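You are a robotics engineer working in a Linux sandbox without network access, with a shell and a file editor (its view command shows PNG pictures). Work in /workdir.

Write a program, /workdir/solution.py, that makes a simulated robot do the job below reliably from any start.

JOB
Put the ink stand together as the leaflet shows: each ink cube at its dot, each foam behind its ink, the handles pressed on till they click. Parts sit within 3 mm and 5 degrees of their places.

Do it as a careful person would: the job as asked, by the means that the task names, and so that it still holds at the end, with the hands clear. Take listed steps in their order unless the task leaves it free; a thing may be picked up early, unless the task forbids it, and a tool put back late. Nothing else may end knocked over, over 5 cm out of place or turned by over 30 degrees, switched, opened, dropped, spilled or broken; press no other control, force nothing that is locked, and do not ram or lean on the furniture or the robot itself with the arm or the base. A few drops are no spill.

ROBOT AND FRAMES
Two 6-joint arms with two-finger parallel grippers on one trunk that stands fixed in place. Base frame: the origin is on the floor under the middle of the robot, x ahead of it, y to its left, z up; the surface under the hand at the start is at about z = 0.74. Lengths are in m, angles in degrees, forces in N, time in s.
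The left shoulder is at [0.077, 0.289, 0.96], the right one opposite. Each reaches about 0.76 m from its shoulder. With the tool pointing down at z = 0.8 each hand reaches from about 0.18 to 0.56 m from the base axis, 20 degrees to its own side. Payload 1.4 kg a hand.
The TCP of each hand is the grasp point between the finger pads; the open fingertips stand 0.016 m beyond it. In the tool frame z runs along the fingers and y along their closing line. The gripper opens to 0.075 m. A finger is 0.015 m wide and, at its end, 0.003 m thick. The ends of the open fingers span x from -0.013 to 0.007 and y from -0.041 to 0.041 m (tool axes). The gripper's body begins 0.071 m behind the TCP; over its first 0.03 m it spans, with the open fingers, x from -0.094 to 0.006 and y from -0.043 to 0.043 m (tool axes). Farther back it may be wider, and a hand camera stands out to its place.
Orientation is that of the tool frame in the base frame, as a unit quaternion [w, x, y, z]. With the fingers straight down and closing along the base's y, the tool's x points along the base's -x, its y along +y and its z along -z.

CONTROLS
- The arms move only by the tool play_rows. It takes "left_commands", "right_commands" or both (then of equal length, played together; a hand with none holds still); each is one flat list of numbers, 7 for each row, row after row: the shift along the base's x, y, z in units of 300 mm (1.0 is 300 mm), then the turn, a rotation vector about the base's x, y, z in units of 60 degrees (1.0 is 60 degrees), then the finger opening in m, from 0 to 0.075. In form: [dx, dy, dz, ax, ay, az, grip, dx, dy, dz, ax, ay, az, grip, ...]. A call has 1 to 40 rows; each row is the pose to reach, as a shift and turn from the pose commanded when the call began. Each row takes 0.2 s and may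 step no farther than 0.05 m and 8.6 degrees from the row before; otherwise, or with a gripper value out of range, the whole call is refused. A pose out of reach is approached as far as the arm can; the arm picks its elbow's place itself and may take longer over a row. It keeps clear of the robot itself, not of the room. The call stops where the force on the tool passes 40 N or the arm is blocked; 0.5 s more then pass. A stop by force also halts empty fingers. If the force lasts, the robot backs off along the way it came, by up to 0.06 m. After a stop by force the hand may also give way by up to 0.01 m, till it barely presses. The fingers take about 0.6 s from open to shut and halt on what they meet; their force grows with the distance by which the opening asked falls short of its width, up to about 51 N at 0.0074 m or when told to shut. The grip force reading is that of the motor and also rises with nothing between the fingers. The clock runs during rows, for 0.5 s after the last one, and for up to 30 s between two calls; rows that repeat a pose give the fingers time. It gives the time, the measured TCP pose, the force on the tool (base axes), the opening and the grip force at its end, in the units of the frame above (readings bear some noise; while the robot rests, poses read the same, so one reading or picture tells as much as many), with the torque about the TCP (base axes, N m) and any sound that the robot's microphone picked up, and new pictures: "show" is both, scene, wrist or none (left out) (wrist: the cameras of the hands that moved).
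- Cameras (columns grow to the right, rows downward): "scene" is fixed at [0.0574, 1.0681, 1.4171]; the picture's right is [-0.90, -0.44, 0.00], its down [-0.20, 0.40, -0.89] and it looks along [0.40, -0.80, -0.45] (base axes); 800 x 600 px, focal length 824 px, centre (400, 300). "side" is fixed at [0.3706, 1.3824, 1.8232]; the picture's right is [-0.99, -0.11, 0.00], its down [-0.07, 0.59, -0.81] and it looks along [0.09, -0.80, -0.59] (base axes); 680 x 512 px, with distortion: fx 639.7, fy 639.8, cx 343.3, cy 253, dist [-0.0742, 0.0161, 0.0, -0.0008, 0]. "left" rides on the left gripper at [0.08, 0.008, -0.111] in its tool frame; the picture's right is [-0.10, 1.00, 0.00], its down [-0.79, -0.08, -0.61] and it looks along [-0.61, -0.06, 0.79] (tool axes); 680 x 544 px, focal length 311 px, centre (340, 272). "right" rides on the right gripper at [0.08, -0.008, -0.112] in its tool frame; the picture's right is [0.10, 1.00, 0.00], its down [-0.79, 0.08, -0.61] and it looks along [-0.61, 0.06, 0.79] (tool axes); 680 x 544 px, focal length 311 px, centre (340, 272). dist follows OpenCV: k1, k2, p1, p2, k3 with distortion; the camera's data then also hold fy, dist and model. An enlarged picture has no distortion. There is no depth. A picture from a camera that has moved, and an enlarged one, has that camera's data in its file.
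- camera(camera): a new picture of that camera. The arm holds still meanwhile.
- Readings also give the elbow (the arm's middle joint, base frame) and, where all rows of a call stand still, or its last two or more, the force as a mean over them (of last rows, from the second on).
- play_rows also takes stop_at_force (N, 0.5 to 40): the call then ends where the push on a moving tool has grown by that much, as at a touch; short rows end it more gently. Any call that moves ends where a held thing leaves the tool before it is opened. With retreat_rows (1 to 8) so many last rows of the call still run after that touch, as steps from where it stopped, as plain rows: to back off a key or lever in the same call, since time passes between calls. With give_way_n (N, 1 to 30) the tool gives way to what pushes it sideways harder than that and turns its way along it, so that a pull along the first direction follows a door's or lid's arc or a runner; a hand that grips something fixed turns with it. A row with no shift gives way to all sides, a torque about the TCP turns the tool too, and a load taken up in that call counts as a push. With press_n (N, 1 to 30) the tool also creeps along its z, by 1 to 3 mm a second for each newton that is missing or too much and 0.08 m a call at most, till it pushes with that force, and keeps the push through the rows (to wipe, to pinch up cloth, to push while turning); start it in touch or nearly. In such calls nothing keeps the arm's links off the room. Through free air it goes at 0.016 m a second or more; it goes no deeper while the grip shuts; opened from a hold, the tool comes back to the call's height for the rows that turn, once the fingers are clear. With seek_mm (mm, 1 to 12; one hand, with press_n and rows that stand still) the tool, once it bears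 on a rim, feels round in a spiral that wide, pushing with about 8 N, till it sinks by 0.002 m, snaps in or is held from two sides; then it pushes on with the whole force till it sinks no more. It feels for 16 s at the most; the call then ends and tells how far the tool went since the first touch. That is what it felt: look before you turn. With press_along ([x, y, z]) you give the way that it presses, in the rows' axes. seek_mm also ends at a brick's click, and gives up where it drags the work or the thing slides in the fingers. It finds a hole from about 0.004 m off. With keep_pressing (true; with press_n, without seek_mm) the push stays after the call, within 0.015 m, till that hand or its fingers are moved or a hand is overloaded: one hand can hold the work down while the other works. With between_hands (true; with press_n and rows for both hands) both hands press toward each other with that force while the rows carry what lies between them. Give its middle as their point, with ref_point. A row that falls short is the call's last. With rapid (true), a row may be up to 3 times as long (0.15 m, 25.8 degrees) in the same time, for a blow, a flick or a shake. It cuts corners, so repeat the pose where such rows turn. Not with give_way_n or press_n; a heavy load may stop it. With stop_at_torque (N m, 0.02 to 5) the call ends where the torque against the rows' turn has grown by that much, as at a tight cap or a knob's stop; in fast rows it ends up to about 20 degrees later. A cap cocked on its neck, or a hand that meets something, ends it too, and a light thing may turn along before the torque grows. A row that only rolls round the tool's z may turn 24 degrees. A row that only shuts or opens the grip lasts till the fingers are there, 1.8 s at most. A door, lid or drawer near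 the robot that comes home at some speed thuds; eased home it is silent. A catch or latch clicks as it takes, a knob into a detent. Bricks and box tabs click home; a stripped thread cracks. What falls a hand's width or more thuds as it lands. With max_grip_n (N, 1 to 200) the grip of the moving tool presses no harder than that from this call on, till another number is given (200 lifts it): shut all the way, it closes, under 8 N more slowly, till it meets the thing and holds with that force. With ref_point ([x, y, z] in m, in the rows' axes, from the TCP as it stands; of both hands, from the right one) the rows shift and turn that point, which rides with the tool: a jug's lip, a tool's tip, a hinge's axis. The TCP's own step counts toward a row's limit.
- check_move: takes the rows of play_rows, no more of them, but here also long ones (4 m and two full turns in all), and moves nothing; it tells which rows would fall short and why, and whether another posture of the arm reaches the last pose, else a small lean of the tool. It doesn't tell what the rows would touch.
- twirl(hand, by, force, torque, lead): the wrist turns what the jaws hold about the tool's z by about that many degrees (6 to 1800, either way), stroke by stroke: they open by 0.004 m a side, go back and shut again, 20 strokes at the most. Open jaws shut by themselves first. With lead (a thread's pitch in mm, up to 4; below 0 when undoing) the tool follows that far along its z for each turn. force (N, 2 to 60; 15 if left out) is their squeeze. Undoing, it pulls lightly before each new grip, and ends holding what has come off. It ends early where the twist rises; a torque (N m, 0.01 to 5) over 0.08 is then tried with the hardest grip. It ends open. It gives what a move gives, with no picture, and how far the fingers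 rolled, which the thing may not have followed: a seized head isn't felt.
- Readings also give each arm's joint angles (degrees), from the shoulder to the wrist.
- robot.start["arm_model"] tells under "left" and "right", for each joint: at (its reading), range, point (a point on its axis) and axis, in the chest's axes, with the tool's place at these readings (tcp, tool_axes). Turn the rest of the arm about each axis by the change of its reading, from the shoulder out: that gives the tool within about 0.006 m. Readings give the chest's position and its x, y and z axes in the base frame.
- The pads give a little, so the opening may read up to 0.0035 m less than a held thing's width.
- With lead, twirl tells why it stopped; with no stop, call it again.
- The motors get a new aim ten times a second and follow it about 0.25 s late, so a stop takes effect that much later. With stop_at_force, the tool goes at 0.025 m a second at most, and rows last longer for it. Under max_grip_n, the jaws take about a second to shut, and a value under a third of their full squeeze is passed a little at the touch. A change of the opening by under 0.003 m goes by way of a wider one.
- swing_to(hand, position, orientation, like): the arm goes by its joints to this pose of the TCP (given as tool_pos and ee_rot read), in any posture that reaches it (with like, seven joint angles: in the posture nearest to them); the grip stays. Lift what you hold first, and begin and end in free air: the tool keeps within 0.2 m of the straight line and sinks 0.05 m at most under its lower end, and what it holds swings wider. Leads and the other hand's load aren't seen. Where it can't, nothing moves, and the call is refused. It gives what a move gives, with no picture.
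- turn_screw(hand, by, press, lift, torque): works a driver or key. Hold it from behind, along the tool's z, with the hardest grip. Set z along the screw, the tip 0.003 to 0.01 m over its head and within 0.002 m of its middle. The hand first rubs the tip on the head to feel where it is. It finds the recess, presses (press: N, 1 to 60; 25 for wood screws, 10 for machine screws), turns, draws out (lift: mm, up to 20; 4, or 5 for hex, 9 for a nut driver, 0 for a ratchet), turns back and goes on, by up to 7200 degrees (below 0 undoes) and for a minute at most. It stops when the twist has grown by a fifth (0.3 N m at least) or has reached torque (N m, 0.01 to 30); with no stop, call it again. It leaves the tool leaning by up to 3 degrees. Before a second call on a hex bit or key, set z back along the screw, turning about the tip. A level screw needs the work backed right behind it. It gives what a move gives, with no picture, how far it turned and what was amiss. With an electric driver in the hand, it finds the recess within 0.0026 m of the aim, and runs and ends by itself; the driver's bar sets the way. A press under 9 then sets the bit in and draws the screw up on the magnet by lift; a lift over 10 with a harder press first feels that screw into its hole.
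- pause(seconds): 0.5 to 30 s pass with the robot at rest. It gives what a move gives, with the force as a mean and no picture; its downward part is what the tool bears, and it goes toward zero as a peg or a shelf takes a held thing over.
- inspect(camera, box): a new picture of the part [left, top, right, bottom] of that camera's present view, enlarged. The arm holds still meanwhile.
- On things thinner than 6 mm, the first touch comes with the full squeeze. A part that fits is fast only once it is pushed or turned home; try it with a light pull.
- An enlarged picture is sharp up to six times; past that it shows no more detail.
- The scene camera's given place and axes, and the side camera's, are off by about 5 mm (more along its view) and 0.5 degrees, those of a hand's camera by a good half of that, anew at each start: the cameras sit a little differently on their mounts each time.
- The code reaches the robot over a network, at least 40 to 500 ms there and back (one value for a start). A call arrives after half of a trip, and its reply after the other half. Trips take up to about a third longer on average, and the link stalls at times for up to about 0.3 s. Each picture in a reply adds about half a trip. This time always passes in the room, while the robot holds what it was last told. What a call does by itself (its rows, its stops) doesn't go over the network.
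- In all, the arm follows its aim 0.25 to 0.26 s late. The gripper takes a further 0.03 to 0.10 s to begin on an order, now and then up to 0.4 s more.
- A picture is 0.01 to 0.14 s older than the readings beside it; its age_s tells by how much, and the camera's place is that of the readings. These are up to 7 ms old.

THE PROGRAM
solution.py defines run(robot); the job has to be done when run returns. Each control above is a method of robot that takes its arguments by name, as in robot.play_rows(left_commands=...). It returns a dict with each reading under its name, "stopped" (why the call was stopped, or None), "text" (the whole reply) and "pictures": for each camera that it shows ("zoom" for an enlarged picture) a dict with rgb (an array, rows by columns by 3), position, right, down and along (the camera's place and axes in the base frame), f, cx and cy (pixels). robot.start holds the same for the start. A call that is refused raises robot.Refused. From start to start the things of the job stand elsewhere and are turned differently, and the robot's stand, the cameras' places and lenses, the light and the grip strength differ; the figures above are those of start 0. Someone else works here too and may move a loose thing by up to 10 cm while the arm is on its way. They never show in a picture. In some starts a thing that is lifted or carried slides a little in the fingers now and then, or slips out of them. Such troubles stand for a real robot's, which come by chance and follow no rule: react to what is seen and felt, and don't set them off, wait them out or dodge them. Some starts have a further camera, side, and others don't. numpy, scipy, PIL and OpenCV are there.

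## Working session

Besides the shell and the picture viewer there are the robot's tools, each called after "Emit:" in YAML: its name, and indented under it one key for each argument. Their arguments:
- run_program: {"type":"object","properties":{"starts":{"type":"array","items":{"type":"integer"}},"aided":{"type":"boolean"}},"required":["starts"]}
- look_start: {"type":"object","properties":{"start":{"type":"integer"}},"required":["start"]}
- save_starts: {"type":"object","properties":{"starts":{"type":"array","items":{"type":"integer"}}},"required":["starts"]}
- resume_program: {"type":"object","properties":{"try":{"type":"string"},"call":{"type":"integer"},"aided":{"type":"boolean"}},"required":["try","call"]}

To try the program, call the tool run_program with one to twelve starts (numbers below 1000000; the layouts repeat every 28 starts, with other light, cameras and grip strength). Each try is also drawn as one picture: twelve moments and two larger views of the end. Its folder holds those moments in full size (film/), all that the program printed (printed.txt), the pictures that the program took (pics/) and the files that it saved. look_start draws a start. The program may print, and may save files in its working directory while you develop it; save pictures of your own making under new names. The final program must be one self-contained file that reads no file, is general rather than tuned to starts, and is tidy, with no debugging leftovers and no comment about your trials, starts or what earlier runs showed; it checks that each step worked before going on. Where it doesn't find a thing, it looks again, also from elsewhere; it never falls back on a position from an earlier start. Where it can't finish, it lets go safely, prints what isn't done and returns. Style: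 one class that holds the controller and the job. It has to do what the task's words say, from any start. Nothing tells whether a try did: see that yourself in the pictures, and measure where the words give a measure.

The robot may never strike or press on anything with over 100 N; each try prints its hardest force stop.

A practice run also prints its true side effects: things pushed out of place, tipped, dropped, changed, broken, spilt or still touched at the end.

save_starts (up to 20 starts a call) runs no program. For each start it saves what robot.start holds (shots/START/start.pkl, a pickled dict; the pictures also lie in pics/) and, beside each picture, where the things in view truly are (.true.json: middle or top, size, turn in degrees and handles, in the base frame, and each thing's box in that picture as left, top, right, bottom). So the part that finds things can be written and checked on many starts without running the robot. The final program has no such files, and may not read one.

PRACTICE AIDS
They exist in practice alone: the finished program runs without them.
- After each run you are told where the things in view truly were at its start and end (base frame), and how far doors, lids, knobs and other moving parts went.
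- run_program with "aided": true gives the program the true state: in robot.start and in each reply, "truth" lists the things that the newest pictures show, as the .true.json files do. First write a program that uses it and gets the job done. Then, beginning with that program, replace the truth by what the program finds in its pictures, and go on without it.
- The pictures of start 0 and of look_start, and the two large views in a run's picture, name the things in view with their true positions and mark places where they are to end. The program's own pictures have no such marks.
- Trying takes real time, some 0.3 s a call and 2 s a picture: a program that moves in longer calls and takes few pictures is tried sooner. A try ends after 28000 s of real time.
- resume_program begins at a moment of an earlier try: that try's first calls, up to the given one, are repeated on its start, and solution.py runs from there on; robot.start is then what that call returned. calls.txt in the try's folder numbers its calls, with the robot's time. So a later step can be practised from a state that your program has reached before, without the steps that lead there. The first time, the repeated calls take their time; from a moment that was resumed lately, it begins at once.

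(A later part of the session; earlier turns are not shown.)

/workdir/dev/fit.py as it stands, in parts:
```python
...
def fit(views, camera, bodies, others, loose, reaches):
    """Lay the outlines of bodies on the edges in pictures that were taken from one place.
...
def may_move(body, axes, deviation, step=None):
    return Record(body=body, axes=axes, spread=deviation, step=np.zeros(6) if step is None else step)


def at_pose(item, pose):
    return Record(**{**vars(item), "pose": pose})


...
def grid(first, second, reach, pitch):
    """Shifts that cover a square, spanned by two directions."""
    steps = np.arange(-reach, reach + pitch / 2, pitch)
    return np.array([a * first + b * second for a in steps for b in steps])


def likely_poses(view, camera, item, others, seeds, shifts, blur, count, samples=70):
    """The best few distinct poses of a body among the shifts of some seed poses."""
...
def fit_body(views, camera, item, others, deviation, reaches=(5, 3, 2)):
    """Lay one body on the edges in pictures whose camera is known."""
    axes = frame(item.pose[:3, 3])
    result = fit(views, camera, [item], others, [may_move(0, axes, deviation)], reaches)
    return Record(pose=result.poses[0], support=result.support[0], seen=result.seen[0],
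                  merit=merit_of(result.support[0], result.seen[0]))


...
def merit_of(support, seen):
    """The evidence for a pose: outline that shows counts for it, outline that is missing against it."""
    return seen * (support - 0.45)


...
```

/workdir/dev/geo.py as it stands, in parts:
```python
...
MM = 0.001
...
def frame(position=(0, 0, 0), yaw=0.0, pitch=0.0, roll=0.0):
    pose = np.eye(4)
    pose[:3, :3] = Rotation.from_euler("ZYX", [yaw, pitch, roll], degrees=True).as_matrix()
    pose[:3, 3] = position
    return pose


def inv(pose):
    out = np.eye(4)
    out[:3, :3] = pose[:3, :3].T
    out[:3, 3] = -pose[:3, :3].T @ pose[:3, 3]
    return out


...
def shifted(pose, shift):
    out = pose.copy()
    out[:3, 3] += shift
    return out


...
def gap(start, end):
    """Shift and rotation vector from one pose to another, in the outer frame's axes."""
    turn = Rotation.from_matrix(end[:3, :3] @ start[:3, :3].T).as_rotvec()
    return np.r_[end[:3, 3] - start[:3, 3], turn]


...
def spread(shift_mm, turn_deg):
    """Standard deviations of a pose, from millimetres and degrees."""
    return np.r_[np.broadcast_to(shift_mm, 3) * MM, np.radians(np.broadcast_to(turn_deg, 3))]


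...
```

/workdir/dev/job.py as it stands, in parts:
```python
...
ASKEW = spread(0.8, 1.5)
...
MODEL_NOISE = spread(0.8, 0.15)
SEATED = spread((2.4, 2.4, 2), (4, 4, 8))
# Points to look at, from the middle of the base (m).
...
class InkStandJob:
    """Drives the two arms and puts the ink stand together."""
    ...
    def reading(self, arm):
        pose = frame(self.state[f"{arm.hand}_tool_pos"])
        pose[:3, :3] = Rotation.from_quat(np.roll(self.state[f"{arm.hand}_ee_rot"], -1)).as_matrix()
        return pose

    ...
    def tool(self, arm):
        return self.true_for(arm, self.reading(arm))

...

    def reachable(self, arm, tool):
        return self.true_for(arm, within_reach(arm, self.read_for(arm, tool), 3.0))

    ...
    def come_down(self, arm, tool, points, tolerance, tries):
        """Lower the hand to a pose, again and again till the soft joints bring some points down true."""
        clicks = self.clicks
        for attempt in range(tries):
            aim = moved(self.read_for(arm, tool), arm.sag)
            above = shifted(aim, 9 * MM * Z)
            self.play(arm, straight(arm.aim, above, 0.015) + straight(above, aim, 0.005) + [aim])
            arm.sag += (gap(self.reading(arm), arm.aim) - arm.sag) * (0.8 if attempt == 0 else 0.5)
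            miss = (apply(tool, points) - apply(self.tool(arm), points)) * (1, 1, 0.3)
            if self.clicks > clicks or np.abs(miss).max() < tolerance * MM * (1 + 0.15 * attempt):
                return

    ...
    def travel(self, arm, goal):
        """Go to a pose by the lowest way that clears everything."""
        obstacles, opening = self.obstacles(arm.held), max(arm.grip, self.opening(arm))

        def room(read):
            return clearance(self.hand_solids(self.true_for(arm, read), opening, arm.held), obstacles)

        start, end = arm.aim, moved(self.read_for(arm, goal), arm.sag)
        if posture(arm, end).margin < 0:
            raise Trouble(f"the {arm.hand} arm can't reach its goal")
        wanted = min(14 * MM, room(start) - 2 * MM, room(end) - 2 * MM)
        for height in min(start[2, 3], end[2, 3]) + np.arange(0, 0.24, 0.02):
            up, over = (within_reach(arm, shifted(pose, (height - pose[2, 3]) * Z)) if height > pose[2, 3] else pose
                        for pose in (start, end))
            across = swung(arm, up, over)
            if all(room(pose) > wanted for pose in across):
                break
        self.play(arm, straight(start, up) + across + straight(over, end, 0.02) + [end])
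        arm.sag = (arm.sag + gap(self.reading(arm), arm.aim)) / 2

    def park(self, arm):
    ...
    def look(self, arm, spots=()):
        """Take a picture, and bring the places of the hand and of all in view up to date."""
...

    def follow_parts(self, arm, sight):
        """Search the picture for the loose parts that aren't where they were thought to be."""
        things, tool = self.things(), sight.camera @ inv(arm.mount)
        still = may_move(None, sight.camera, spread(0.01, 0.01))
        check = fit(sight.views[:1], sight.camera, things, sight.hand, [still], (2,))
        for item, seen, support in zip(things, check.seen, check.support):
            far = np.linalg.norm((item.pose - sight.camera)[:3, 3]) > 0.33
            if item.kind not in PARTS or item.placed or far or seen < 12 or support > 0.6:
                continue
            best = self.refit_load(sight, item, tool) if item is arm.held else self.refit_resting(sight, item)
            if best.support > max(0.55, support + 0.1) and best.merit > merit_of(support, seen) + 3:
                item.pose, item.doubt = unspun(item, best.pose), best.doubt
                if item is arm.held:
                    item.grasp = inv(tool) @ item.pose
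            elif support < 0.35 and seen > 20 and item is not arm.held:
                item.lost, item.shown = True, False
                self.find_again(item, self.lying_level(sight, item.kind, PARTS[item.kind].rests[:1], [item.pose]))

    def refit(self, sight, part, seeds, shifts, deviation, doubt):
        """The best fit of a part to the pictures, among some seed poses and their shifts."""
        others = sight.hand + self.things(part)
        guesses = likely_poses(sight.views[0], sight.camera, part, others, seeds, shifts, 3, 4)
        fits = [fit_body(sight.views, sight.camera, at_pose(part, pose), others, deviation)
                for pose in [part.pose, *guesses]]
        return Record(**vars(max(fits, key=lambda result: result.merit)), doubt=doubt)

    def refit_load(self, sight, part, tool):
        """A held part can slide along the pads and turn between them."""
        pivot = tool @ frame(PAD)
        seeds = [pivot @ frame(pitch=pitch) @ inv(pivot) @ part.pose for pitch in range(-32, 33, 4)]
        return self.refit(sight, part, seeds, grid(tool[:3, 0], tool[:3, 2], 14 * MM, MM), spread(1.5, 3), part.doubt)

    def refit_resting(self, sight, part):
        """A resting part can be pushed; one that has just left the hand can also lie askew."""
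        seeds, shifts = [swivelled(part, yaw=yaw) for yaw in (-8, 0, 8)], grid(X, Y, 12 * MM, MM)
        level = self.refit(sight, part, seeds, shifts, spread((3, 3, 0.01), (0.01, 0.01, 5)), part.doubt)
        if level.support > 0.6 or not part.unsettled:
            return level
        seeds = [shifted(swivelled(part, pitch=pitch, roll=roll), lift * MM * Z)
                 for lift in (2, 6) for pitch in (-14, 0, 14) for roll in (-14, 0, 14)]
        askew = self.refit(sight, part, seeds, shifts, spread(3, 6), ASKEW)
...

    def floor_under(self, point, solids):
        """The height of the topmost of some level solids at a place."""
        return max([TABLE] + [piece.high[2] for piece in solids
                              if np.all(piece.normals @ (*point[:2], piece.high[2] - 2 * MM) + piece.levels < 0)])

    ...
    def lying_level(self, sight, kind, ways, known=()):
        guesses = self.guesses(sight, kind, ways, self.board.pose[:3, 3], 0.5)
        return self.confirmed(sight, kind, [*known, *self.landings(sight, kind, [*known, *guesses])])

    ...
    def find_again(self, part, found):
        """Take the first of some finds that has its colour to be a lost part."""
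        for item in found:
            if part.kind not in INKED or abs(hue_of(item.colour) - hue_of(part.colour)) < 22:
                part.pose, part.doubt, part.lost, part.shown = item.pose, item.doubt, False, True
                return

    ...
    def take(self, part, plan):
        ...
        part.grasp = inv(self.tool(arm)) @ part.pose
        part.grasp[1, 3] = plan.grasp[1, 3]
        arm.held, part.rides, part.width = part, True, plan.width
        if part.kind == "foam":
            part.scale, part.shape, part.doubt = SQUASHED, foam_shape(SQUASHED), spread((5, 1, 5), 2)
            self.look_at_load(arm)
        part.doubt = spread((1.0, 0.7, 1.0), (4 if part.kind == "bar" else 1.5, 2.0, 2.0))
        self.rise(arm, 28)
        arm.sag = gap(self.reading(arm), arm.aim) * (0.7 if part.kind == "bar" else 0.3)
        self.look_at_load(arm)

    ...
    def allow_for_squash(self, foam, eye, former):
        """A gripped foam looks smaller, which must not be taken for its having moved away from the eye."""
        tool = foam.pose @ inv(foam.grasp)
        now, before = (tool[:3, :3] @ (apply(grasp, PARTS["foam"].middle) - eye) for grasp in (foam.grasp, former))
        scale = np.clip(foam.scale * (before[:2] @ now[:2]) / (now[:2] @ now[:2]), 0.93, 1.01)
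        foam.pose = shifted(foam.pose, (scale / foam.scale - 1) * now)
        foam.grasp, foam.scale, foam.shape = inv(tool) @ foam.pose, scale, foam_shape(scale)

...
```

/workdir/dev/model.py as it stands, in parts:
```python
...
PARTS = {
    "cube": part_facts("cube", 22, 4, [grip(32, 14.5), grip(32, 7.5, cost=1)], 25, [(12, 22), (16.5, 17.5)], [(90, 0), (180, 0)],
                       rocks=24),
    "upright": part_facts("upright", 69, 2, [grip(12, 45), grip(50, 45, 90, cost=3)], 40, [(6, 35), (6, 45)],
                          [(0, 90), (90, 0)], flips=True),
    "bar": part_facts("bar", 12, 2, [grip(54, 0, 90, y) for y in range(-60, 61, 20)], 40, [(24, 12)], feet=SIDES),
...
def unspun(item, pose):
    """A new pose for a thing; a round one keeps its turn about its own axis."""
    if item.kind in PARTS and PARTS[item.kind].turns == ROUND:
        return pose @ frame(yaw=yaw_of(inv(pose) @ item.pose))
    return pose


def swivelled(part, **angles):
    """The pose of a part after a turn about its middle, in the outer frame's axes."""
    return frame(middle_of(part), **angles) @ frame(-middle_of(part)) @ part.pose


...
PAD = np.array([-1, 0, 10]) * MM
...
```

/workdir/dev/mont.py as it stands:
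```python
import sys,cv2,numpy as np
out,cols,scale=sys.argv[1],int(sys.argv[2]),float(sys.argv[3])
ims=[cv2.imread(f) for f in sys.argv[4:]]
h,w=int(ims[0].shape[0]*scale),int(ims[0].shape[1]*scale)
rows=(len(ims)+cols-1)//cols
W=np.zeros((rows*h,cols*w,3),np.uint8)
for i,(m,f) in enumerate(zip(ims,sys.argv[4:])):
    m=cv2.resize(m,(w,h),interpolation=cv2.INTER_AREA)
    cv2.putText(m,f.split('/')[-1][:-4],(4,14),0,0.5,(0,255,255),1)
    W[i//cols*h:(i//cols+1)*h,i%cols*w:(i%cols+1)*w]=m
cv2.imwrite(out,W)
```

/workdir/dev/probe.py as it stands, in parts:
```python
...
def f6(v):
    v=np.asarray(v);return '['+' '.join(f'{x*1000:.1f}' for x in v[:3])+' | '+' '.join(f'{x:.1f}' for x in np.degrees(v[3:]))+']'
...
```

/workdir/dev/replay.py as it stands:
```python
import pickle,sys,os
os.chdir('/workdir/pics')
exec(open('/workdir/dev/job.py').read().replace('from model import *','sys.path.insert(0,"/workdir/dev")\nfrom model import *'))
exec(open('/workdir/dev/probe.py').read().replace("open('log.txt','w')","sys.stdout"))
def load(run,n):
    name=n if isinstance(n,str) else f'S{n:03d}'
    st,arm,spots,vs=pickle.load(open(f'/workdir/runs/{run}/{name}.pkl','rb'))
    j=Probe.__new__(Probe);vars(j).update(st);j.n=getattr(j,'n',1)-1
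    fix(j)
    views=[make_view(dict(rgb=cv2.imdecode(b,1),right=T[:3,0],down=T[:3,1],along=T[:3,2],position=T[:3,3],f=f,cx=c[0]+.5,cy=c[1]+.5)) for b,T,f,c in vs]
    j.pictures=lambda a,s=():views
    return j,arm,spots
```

```bash
cd /workdir/runs/023_start24; awk '/^look121/{f=1} /^look127/{f=0} f' log.txt | grep -E "^look|truth|spot|^      |play" | cut -c1-150; python3 ../../dev/mont.py /workdir/pics/m.png 3 0.8 L121_1.jpg L123_1.jpg L124_1.jpg L125_0.jpg L126_0.jpg L139_0.jpg
```

```text
look121 #508 r cpu=0.3 surprise [0.6 -0.6 0.3 | -0.1 -0.0 -0.2] boa0.97/63 bas0.80/76 sto0.92/126 cub0.93/50 cub0.99/83 cub0.99/59 upr0.92/17 upr0.51/
     truth handle est-true [  4.3 -63.4 -10.3] tilt 0 0.9
spot handle n=64 
spot handle n=72 ASKEW
  play#509 t=860.2 r n=6 read 533.2 7.2 890.1 lag [-1.2 1.2 4.8 | -0.1 0.1 -0.1] op 75.0 F [6.3, 5.7, 1.1] 
look122 #511 r cpu=0.8 surprise [-1.0 0.8 -0.9 | 0.1 0.1 0.1] boa1.00/64 bas0.38/19 sto0.94/51 upr0.94/15 upr0.71/23 bar0.66/377 foa0.95/67 foa0.86/41
     truth handle est-true [  0.3 -66.4 -11.3] tilt 6 0.9
spot handle n=75 
spot handle n=72 ASKEW
  play#512 t=880.3 r n=11 read 372.1 3.3 894.4 lag [-0.1 -1.9 -2.0 | -0.7 0.3 -0.0] op 75.0 F [0.3, -0.4, -0.5] 
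look123 #514 r cpu=0.3 surprise [0.6 -0.2 0.1 | -0.0 -0.0 -0.1] boa0.94/107 bas0.85/201 sto0.88/126 cub0.78/42 cub0.80/127 cub0.94/74 bar0.90/198 foa0
     truth handle est-true [  4.3 -62.4 -10.3] tilt 0 0.9
spot handle n=69  
      (555.8 -80.3 843.8 | -101.3 84.2 180.0) 10 (array([102.,  93.,  70.], dtype=float32), 45)
look124 #516 r cpu=0.3 surprise [0.1 0.2 0.1 | 0.0 -0.0 0.0] boa0.94/103 bas0.83/152 sto0.89/126 cub0.78/18 cub0.97/36 cub0.85/28 bar0.84/144 foa0.98/
     truth handle est-true [-44.5  24.   78.6] tilt 96 95.8
  play#517 t=902.3 r n=23 read 271.9 -329.6 949.2 lag [1.5 -0.4 -0.3 | -0.8 -0.1 -0.3] op 75.0 F [2.0, 0.9, -0.3] 
  play#518 t=909.5 l n=31 read 564.0 -16.8 898.8 lag [0.3 -0.0 4.2 | -0.1 -0.6 0.1] op 38.2 F [-1.6, 1.2, 0.0] 
spot handle n=37 
look125 #520 l cpu=2.2 surprise [-0.4 5.0 -1.3 | 0.1 -0.2 0.3] boa1.00/64 bas0.67/107 cub1.00/11 upr0.90/24 bar0.86/250 foa0.90/47 foa0.98/50 dau0.71/
     truth handle est-true [-45.   23.6  78.6] tilt 96 95.8
  play#521 t=914.5 l n=4 read 564.1 -16.7 898.7 lag [0.4 0.1 4.1 | -0.1 -0.6 0.1] op 38.2 F [-1.0, 0.0, 0.0] 
  play#522 t=915.8 l n=1 read 563.9 -16.5 896.9 lag [0.2 0.3 2.3 | 0.1 -0.3 0.1] op 50.3 F [-2.7, 0.5, 0.5] {'max_grip_n': 200}
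  play#523 t=917.9 l n=6 read 563.8 -15.8 932.9 lag [0.6 0.0 -1.6 | 0.1 0.0 0.1] op 50.3 F [2.3, -1.1, 0.9] 
  play#524 t=924.2 l n=27 read 270.4 330.7 947.4 lag [1.0 0.7 -0.3 | -0.2 0.0 -0.4] op 50.3 F [0.4, -0.2, -0.5] 
  play#525 t=930.0 r n=24 read 518.7 -30.3 893.1 lag [-0.1 -1.4 1.4 | -0.4 0.2 0.2] op 75.0 F [0.8, -0.1, 0.5] 
look126 #527 r cpu=0.8 surprise [0.7 -0.2 0.3 | -0.1 0.1 -0.1] boa1.00/61 bas0.69/40 sto0.92/42 cub0.95/13 cub0.98/26 upr0.96/25 upr0.54/19 bar0.69/37
     truth handle est-true [-44.9  23.9  78.6] tilt 96 95.8
spot handle n=68 
spot handle n=72 ASKEW
  play#528 t=954.5 r n=5 read 532.9 4.7 888.7 lag [-0.7 -1.3 2.9 | -0.3 0.3 0.0] op 75.0 F [-1.5, -1.7, -0.7] 
```

View /workdir/pics/m.png

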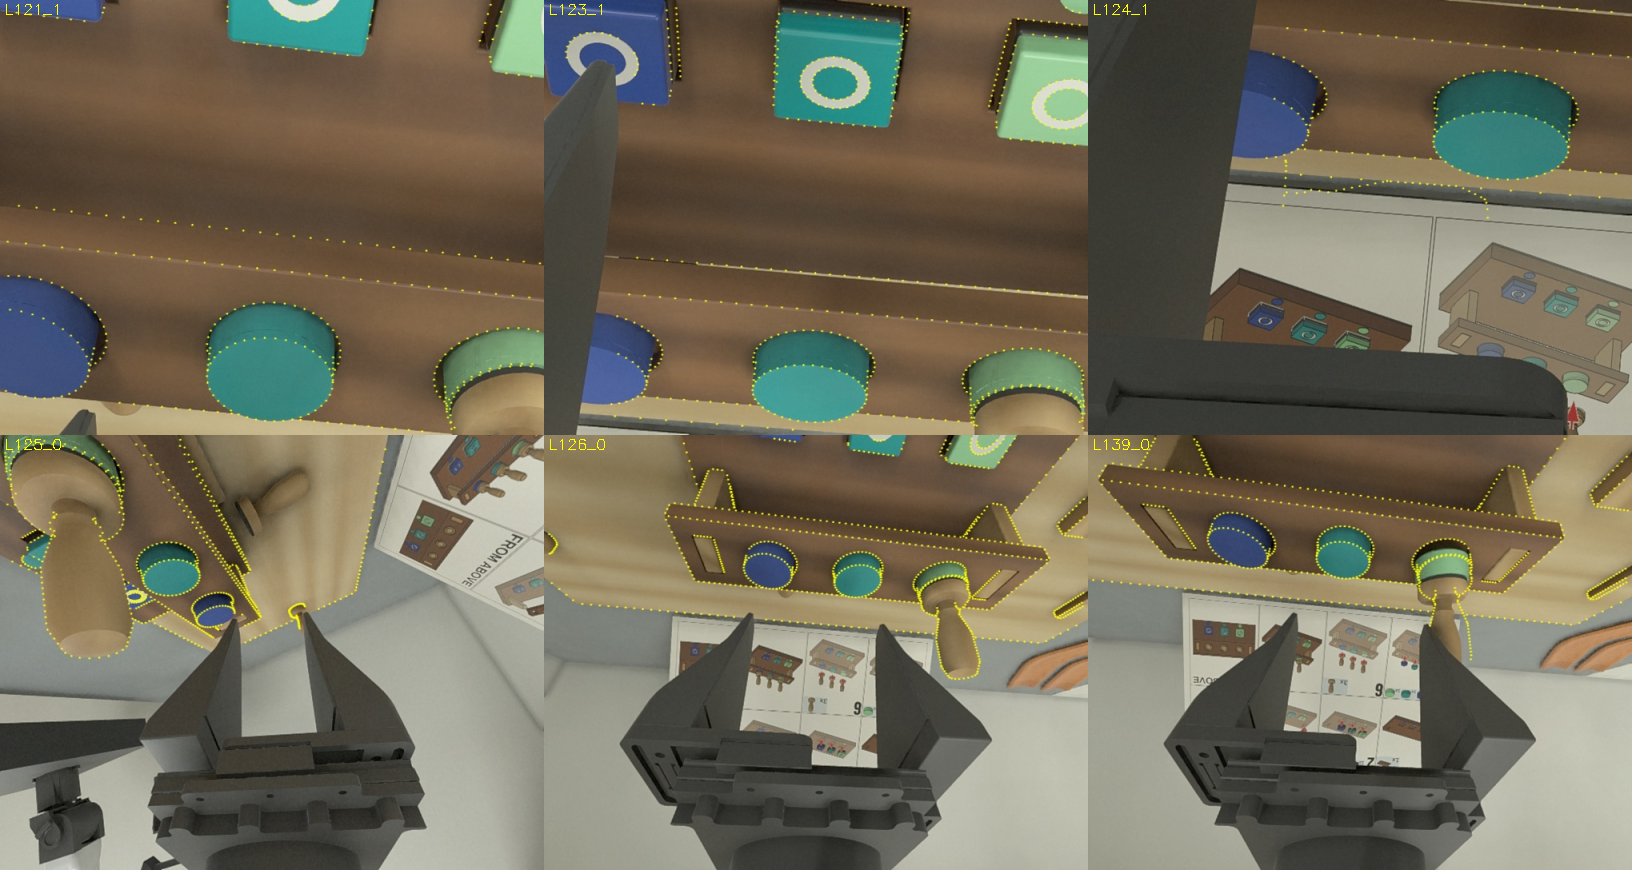

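```bash
cd /workdir/dev; python3 - <<'EOF'
s=open('job.py').read()
a=s.index('    def follow_parts(');b=s.index('    def floor_under(')
s=s[:a]+'''    def follow_parts(self, arm, sight):
        """Search the picture for the loose parts that aren't where they were thought to be."""
        things, still = self.things(), may_move(None, sight.camera, spread(0.01, 0.01))
        check = fit(sight.views[:1], sight.camera, things, sight.hand, [still], (2,))
        for item, seen, support in zip(things, check.seen, check.support):
            near = np.linalg.norm((item.pose - sight.camera)[:3, 3]) < 0.33
            if item is arm.held:
                self.follow_load(sight, item, sight.camera @ inv(arm.mount))
            elif item.kind in PARTS and not item.placed and near and seen > 12 and support < 0.6:
                self.follow_resting(sight, item, seen, support)

    def refit(self, sight, part, seeds, shifts, deviation):
        """The best fit of a part to the pictures, among some seed poses and their shifts."""
        others = sight.hand + self.things(part)
        guesses = likely_poses(sight.views[0], sight.camera, part, others, seeds, shifts, 3, 4)
        return max((fit_body(sight.views, sight.camera, at_pose(part, pose), others, deviation)
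                    for pose in [part.pose, *guesses]), key=lambda result: result.merit)

    def follow_load(self, sight, part, tool):
        """A held part can slide along the pads and turn between them."""
        pivot = tool @ frame(PAD)
        seeds = [pivot @ frame(pitch=pitch) @ inv(pivot) @ part.pose for pitch in range(-32, 33, 4)]
        slid = self.refit(sight, part, seeds, grid(tool[:3, 0], tool[:3, 2], 14 * MM, MM), spread(1.5, 3))
        fast = fit_body(sight.views, sight.camera, part, sight.hand + self.things(part), spread(0.7, 1.5), (3, 2, 2))
        if slid.support > 0.55 and slid.merit > fast.merit + 3 + 0.04 * fast.seen:
            part.pose = unspun(part, slid.pose)
            part.grasp = inv(tool) @ part.pose

    def follow_resting(self, sight, part, seen, support):
        """A resting part can be pushed; one that has just left the hand can also lie askew."""
        seeds, shifts = [swivelled(part, yaw=yaw) for yaw in (-8, 0, 8)], grid(X, Y, 12 * MM, MM)
        best, doubt = self.refit(sight, part, seeds, shifts, spread((3, 3, 0.01), (0.01, 0.01, 5))), part.doubt
        if best.support < 0.6 and part.unsettled:
            seeds = [shifted(swivelled(part, pitch=pitch, roll=roll), lift * MM * Z)
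                     for lift in (2, 6) for pitch in (-14, 0, 14) for roll in (-14, 0, 14)]
            askew = self.refit(sight, part, seeds, shifts, spread(3, 6))
            if askew.support > best.support + 0.15:
                best, doubt = askew, ASKEW
        if best.support > max(0.55, support + 0.1) and best.merit > merit_of(support, seen) + 3:
            part.pose, part.doubt = unspun(part, best.pose), doubt
        elif support < 0.35 and seen > 20:
            part.lost, part.shown = True, False
            self.find_again(part, self.lying_level(sight, part.kind, PARTS[part.kind].rests[:1], [part.pose]))

'''+s[b:]
s=s.replace('''            arm.sag += (gap(self.reading(arm), arm.aim) - arm.sag) * (0.8 if attempt == 0 else 0.5)
''','''            self.note_sag(arm, 0.8 if attempt == 0 else 0.5)
''')
s=s.replace('''        arm.sag = (arm.sag + gap(self.reading(arm), arm.aim)) / 2
''','''        self.note_sag(arm, 0.5)
''')
s=s.replace('''        arm.sag = gap(self.reading(arm), arm.aim) * (0.7 if part.kind == "bar" else 0.3)
''','''        arm.sag = np.zeros(6)
        self.note_sag(arm, 0.7 if part.kind == "bar" else 0.3)
''')
s=s.replace('''    def reachable(self''','''    def note_sag(self, arm, share):
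        """Learn how far the hand trails its command; more than MOST_SAG means that it rests on something."""
        arm.sag = np.clip(arm.sag + share * (gap(self.reading(arm), arm.aim) - arm.sag), -MOST_SAG, MOST_SAG)

    def reachable(self''')
s=s.replace('''SEATED = spread''','''MOST_SAG = spread(7, 1.5)
SEATED = spread''')
open('job.py','w').write(s)
EOF
cd ../runs; grep -h "play#" 020*/log.txt 019_start3/log.txt| awk '{for(i=1;i<=NF;i++) if($i=="lag"){gsub(/\[/,"",$(i+1));gsub(/\]/,"",$(i+7));print $(i+1),$(i+2),$(i+3),$(i+5),$(i+6),$(i+7)}}' | python3 -c "
import sys,numpy as np
a=np.loadtxt(sys.stdin);print(len(a));print(np.percentile(a,[0.5,5,50,95,99.5],axis=0).round(1))"
cd ../dev; cat > t25.py <<'EOF'
exec(open('/workdir/dev/replay.py').read())
import re,copy
log=lambda *a:None
overlay=lambda *a:np.zeros((2,2,3),np.uint8)
rng=np.random.default_rng(1);every=int(sys.argv[1])
for run in sys.argv[2:]:
    txt=open(f'/workdir/runs/{run}/log.txt').read()
    ns=[int(m[1]) for m in re.finditer(r'held \w+ .* look(\d+)',txt)]
    for n in ns[rng.integers(every)::every]:
        res=[]
        for trial in range(3):
            j,arm,spots=load(run,n-1);p=arm.held
            if p is None: break
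            g0=p.grasp.copy();tool=j.tool(arm);d=np.zeros(3)
            if trial:
                down=-tool[2,:3]*(1,0,1);down/=np.linalg.norm(down)
                d=np.array([rng.uniform(2,10),rng.normal(0,1.5),rng.normal(0,5)])
                sh=(-down*d[0]+np.cross(down,Y)*d[1])*MM
                p.grasp=frame(PAD+sh,pitch=d[2])@frame(-PAD)@p.grasp
            former=p.grasp
            try:
                InkStandJob.look(j,arm,spots)
                if p.kind=='foam': j.allow_for_squash(p,arm.mount[:3,3],former)
            except Trouble: res.append(None);continue
            q=inv(j.base.pose)@p.pose
            if not trial: q0=q;g=gap(g0,p.grasp);e0=(np.abs(g[:3]).max()*1e3,np.degrees(np.abs(g[3:]).max()));s0=p.support
            else:
                g=gap(q0,q);print(run,n,p.kind,'base %.1f %.1f'%e0,f'{s0:.2f}','pert',d.round(1),'err',f6(g),f'{p.support:.2f}','%.1f %.1f'%(np.abs(g[:3]).max()*1e3,np.degrees(np.abs(g[3:5]).max())),flush=True)
EOF
(timeout 570 python3 t25.py 2 020_start12 020_start16 020_start17 > /tmp/c.txt 2>&1 &  timeout 570 python3 t25.py 2 020_start18 020_start19 023_start23 > /tmp/u.txt 2>&1; wait); cat > t26.py <<'EOF'
import sys,numpy as np,collections
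L=[l.split() for f in sys.argv[1:] for l in open(f) if ' pert ' in l]
D=collections.defaultdict(list)
for l in L: D[l[2]].append((float(l[-2]),float(l[-1]),float(l[4]),float(l[5])))
for k,v in D.items():
    v=np.array(v);print(k,len(v),'pos p50/90/max',np.percentile(v[:,0],[50,90,100]).round(1),'ang',np.percentile(v[:,1],[50,90,100]).round(1),'bad',int(np.sum((v[:,0]>2)|(v[:,1]>3))),'base jump',np.percentile(v[:,2],[50,90,100]).round(1))
EOF
python3 t26.py /tmp/c.txt /tmp/u.txt; tail -n2 /tmp/c.txt /tmp/u.txt
```

```text
1964
[[-3.  -2.2 -6.9 -0.5 -0.8 -0.4]
 [-1.9 -1.4 -4.6 -0.3 -0.5 -0.2]
 [ 0.2  0.   1.3 -0.  -0.1  0. ]
 [ 1.6  1.5  4.5  0.4  0.5  0.3]
 [ 2.6  2.6  9.   0.6  0.8  0.4]]
cube 54 pos p50/90/max [ 0.1  0.9 15.8] ang [ 0.1  0.8 24.6] bad 2 base jump [0.2 0.8 2. ]
upright 52 pos p50/90/max [ 1.2  5.2 10.3] ang [ 0.6  6.1 11.6] bad 21 base jump [ 0.8  3.3 25.5]
bar 16 pos p50/90/max [0. 0. 0.] ang [0.  0.1 0.1] bad 0 base jump [0.2 0.6 0.9]
foam 62 pos p50/90/max [1.1 2.2 3. ] ang [0.1 1.3 1.6] bad 9 base jump [0.  0.6 1.5]
handle 78 pos p50/90/max [0.1 3.9 4.7] ang [ 0.1  4.1 13. ] bad 30 base jump [0.1 0.7 0.9]
dauber 2 pos p50/90/max [0.1 0.1 0.1] ang [0.  0.1 0.1] bad 0 base jump [0.3 0.3 0.3]
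==> /tmp/c.txt <==
020_start17 93 handle base 0.1 0.1 0.80 pert [ 5.4 -1.   5.5] err [0.3 0.2 -0.3 | -0.0 0.1 -0.1] 0.82 0.3 0.1
020_start17 93 handle base 0.1 0.1 0.80 pert [3.8 1.3 1.8] err [0.0 0.0 -0.0 | 0.1 -0.1 -0.0] 0.80 0.0 0.1

==> /tmp/u.txt <==
023_start23 50 upright base 25.5 24.8 0.81 pert [4.2 0.9 0.4] err [0.6 -0.1 -1.2 | 0.2 0.3 -0.1] 0.84 1.2 0.3
023_start23 50 upright base 25.5 24.8 0.81 pert [ 4.4 -0.8  4.4] err [0.1 -0.0 -0.4 | 0.1 0.1 -0.1] 0.86 0.4 0.1
```

```bash
cat /tmp/c.txt /tmp/u.txt | awk '($(NF-1)>2||$NF>3)' | sed 's/0.._start//' | grep -v "^23 4[0-9]\|^23 5" | sort -k3,3 -s | cut -c1-120 | awk '{c[$3]++; if(c[$3]<=14) print}'
```

```text
17 22 cube base 0.4 2.0 0.83 pert [ 8.4 -0.3 -2.6] err [12.1 0.3 13.4 | -0.4 7.5 -0.7] 0.66 13.4 7.5
17 22 cube base 0.4 2.0 0.83 pert [8.6 1.7 0.1] err [-3.0 0.0 15.8 | 0.2 24.6 0.3] 0.98 15.8 24.6
12 62 foam base 0.3 0.4 0.95 pert [ 8.4 -2.5  1.3] err [-2.1 -1.5 1.4 | -0.5 -0.2 -0.1] 0.97 2.1 0.5
12 69 foam base 0.0 0.2 0.92 pert [ 9.4 -2.2 -0.6] err [-2.1 -0.2 1.4 | -0.0 -0.1 -0.0] 0.92 2.1 0.1
12 71 foam base 0.0 0.2 0.85 pert [ 3.7 -1.8  4.4] err [-2.2 -0.2 1.5 | 0.1 -0.1 0.0] 0.84 2.2 0.1
16 55 foam base 0.0 0.0 0.78 pert [ 7.4 -3.   2.1] err [-2.8 -1.8 1.5 | 0.0 -0.0 -0.0] 0.78 2.8 0.0
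16 62 foam base 0.0 0.1 0.96 pert [ 2.2 -2.1  3.9] err [-0.4 -2.4 1.5 | 0.0 -0.0 -0.1] 0.96 2.4 0.0
17 57 foam base 0.1 0.2 0.92 pert [ 5.1  2.3 -0. ] err [0.4 2.2 -1.2 | 0.0 -0.0 -0.0] 0.92 2.2 0.0
18 72 foam base 0.0 0.1 0.91 pert [ 8.4 -2.5  1.3] err [-2.6 -0.2 1.9 | 0.2 0.1 0.0] 0.87 2.6 0.2
19 69 foam base 0.2 0.3 0.82 pert [ 7.4 -3.   2.1] err [-3.0 -0.1 2.8 | -0.5 -1.3 0.0] 0.88 3.0 1.3
19 71 foam base 0.0 0.1 0.87 pert [ 2.2 -2.1  3.9] err [-2.4 -0.1 1.9 | 0.1 0.1 0.0] 0.93 2.4 0.1
12 78 handle base 0.1 0.1 0.94 pert [ 5.2 -0.1 -1.3] err [2.1 1.1 -0.4 | -2.2 4.1 -0.1] 0.60 2.1 4.1
12 78 handle base 0.1 0.1 0.94 pert [ 5.4 -3.4 -0.7] err [2.2 1.2 -0.5 | -2.2 4.1 -0.1] 0.59 2.2 4.1
12 80 handle base 0.0 0.0 0.95 pert [ 5.4  1.3 -0.6] err [-3.1 -1.6 0.3 | -6.6 12.1 -0.8] 0.59 3.1 12.1
12 82 handle base 0.0 0.0 0.93 pert [8.5 1.8 1.9] err [-3.8 -2.0 0.6 | -6.9 13.0 -0.7] 0.56 3.8 13.0
12 84 handle base 0.0 0.3 0.92 pert [8.1 1.3 0.2] err [1.1 0.6 0.0 | -2.1 4.5 -0.1] 0.56 1.1 4.5
12 93 handle base 0.7 0.6 0.88 pert [ 7.8 -3.7  3.1] err [4.0 2.6 -2.4 | -1.8 2.7 -0.0] 0.64 4.0 2.7
12 93 handle base 0.7 0.6 0.88 pert [ 4.9 -1.5 -6.3] err [1.7 0.9 -0.7 | -2.1 4.6 -0.5] 0.56 1.7 4.6
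12 95 handle base 0.0 0.0 0.87 pert [ 4.3 -1.3 -2.5] err [4.1 2.8 -2.4 | -1.9 2.7 -0.1] 0.63 4.1 2.7
12 95 handle base 0.0 0.0 0.87 pert [ 6.6  0.8 -2. ] err [4.2 2.8 -2.4 | -1.9 2.7 -0.1] 0.63 4.2 2.7
12 104 handle base 0.0 0.0 0.87 pert [ 2.6 -1.6  7.3] err [4.1 0.3 -2.5 | -1.4 3.3 0.2] 0.64 4.1 3.3
16 80 handle base 0.0 0.1 0.93 pert [ 4.7  0.  -0.3] err [3.6 0.7 -1.0 | -2.9 2.3 -0.1] 0.67 3.6 2.9
16 87 handle base 0.0 0.0 0.89 pert [ 7.1 -2.7  3.1] err [4.5 1.6 -2.9 | 0.3 2.9 -0.0] 0.59 4.5 2.9
16 94 handle base 0.6 0.5 0.86 pert [ 7.4 -1.4  2.2] err [3.1 0.2 -2.2 | 1.1 4.1 -0.0] 0.61 3.1 4.1
16 94 handle base 0.6 0.5 0.86 pert [ 2.2 -1.  -7. ] err [3.2 0.2 -2.3 | 0.9 4.1 0.1] 0.60 3.2 4.1
12 30 upright base 0.6 0.3 0.88 pert [ 3.3  0.3 10.6] err [-0.6 -0.0 -1.3 | -0.1 -3.1 -0.6] 0.80 1.3 3.1
16 27 upright base 0.8 0.7 0.81 pert [ 8.8 -1.7 -3.9] err [1.4 -0.2 7.1 | -0.0 -2.9 -0.3] 0.62 7.1 2.9
16 34 upright base 0.1 0.1 0.84 pert [ 5.8  0.1 -8.1] err [4.8 -0.2 1.3 | 0.4 -11.6 0.1] 0.64 4.8 11.6
16 39 upright base 0.7 0.6 0.91 pert [ 6.8  2.7 10.1] err [-2.6 -0.0 -0.7 | -0.1 6.1 -0.0] 0.84 2.6 6.1
16 39 upright base 0.7 0.6 0.91 pert [ 6.8  0.6 -3.4] err [-2.6 -0.1 0.6 | -0.0 2.3 -0.4] 0.90 2.6 2.3
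16 41 upright base 0.5 0.3 0.95 pert [ 4.  -1.9  9.3] err [-3.1 -0.0 0.0 | 0.1 5.9 -0.1] 0.85 3.1 5.9
17 27 upright base 0.9 1.1 0.73 pert [ 8.5 -2.   3.2] err [3.8 0.0 -0.9 | 0.3 -3.4 -0.2] 0.78 3.8 3.4
17 27 upright base 0.9 1.1 0.73 pert [7.  0.7 8. ] err [2.1 -0.1 -0.7 | -0.2 -3.1 0.0] 0.73 2.1 3.1
17 29 upright base 0.1 0.2 0.72 pert [ 6.   0.4 -5.5] err [-2.5 0.1 0.9 | 0.3 4.3 -0.2] 0.77 2.5 4.3
17 29 upright base 0.1 0.2 0.72 pert [ 6.3 -2.  -2.5] err [0.3 -0.2 6.4 | -0.3 -2.4 -0.2] 0.67 6.4 2.4
18 40 upright base 1.2 0.4 0.92 pert [ 7.8 -0.3 -2.1] err [-2.4 0.0 -0.3 | -0.0 4.4 -0.2] 0.85 2.4 4.4
18 40 upright base 1.2 0.4 0.92 pert [ 3.3  0.3 10.6] err [-4.8 0.1 2.8 | 0.2 5.5 -0.5] 0.92 4.8 5.5
19 27 upright base 0.5 0.6 0.91 pert [5.2 1.1 3.3] err [-2.9 0.1 6.9 | 0.0 1.0 -1.3] 0.70 6.9 1.0
19 27 upright base 0.5 0.6 0.91 pert [ 9.9  0.3 -3. ] err [1.9 -0.1 10.3 | -0.2 -3.0 -1.2] 0.53 10.3 3.0
```

```bash
cd /workdir/dev; cat > t27.py <<'EOF'
exec(open('/workdir/dev/replay.py').read())
ims=[]
for run,n,d in [('020_start12',95,(4.3,-1.3,-2.5)),('020_start12',82,(8.5,1.8,1.9)),('020_start17',22,(8.6,1.7,.1))]:
    for trial in (0,1):
        j,arm,spots=load(run,n-1);p=arm.held;tool=j.tool(arm);g0=p.grasp.copy()
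        if trial:
            down=-tool[2,:3]*(1,0,1);down/=np.linalg.norm(down)
            p.grasp=frame(PAD+(-down*d[0]+np.cross(down,Y)*d[1])*MM,pitch=d[2])@frame(-PAD)@p.grasp
            fb=fit_body
            def fit_body(v,c,item,*a):
                r=fb(v,c,item,*a);t=c@inv(arm.mount);print('   from',f6(gap(g0,inv(t)@item.pose)),'to',f6(gap(g0,inv(t)@r.pose)),f'{r.support:.2f} {r.seen:.0f} {r.merit:.0f}');return r
        s=InkStandJob.look(j,arm,spots);print(run,n,trial,f6(gap(g0,p.grasp)),p.support,p.seen)
        if trial: fit_body=fb
        ims.append(overlay(s.views[-1],s.camera,j.things(),s.hand))
cv2.imwrite('/workdir/pics/m.png',cv2.resize(np.vstack([np.hstack(ims[0::2]),np.hstack(ims[1::2])]),None,fx=.8,fy=.8))
EOF
python3 t27.py
```

```text
020_start12 95 0 [0.0 -0.0 -0.0 | 0.0 0.0 -0.0] 0.8654977178503622 90.08960256174683
   from [-3.0 -0.0 -3.2 | 0.0 -2.5 0.0] to [-1.8 -0.1 -2.5 | 0.7 -3.9 -0.4] 0.49 93 3
   from [-1.8 -0.0 3.2 | 0.0 1.5 0.0] to [-2.5 0.2 4.5 | 0.3 3.5 -0.2] 0.62 86 15
   from [-0.0 -0.0 -2.7 | 0.0 -18.5 0.0] to [0.1 -0.1 -0.1 | 0.8 -15.7 -0.4] 0.46 131 1
   from [5.1 -0.0 -4.1 | -0.0 25.5 -0.0] to [5.2 0.1 -4.1 | 0.1 23.8 -0.2] 0.45 84 -0
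   from [-2.7 0.0 3.0 | 0.0 -22.5 0.0] to [-1.1 -0.1 2.6 | 0.8 -19.8 -0.4] 0.45 125 1
   from [-3.0 -0.0 -3.2 | 0.0 -2.5 0.0] to [-2.9 0.0 -3.3 | 0.9 -2.2 -0.6] 0.28 87 -15
020_start12 95 1 [-2.6 0.3 4.8 | 0.3 3.3 -0.1] 0.6345948545649945 85.68823022742737
020_start12 82 0 [-0.0 -0.0 0.0 | 0.0 0.0 -0.0] 0.9308003684143227 101.95195752142705
   from [-6.2 -0.0 -5.9 | -0.0 1.9 -0.0] to [-5.5 -0.1 -5.7 | -1.3 0.0 1.3] 0.15 91 -27
   from [-0.3 0.0 1.0 | -0.0 5.9 -0.0] to [-0.8 -0.0 0.7 | -0.3 5.5 0.3] 0.57 95 11
   from [-5.3 0.0 3.1 | 0.0 -18.1 0.0] to [-4.9 -0.3 4.1 | 0.4 -12.3 -0.4] 0.46 106 1
   from [7.2 -0.0 -14.2 | -0.0 33.9 -0.0] to [7.2 -0.5 -14.1 | 0.5 36.2 -1.1] 0.41 99 -4
   from [5.6 0.0 -7.9 | -0.0 25.9 -0.0] to [5.2 0.1 -7.6 | -0.1 23.3 0.1] 0.46 101 1
   from [-6.2 -0.0 -5.9 | -0.0 1.9 -0.0] to [-6.1 -0.1 -5.9 | -0.2 1.9 0.2] 0.13 82 -27
020_start12 82 1 [-0.9 -0.0 0.8 | -0.3 5.4 0.3] 0.6114953910712634 94.99151508538696
020_start17 22 0 [-0.4 0.0 0.2 | -0.0 -2.0 0.1] 0.8275712280212167 124.93470125184186
   from [-5.9 -0.0 -6.4 | 0.0 0.1 0.0] to [-5.4 0.2 -7.0 | -0.5 -4.1 -0.1] 0.36 114 -10
   from [-12.5 0.0 -10.0 | -0.0 12.1 -0.0] to [-12.3 0.1 -10.0 | 0.9 12.3 0.6] 0.67 55 12
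   from [-5.0 0.0 -19.2 | -0.0 16.1 -0.0] to [-4.0 0.1 -21.0 | -0.6 15.8 -0.2] 0.57 58 7
   from [-18.4 0.0 -4.6 | -0.0 4.1 -0.0] to [-18.0 0.4 -4.5 | 0.9 5.3 0.6] 0.66 96 20
   from [-7.2 0.0 -12.9 | -0.0 24.1 -0.0] to [-6.3 0.0 -14.5 | -0.3 22.7 -0.1] 0.96 54 28
   from [-5.9 -0.0 -6.4 | 0.0 0.1 0.0] to [-5.3 0.1 -6.5 | -0.0 -0.5 -0.2] 0.23 113 -24
020_start17 22 1 [-6.1 0.0 -14.8 | -0.3 22.7 -0.1] 0.9814814814814815 54.0
```

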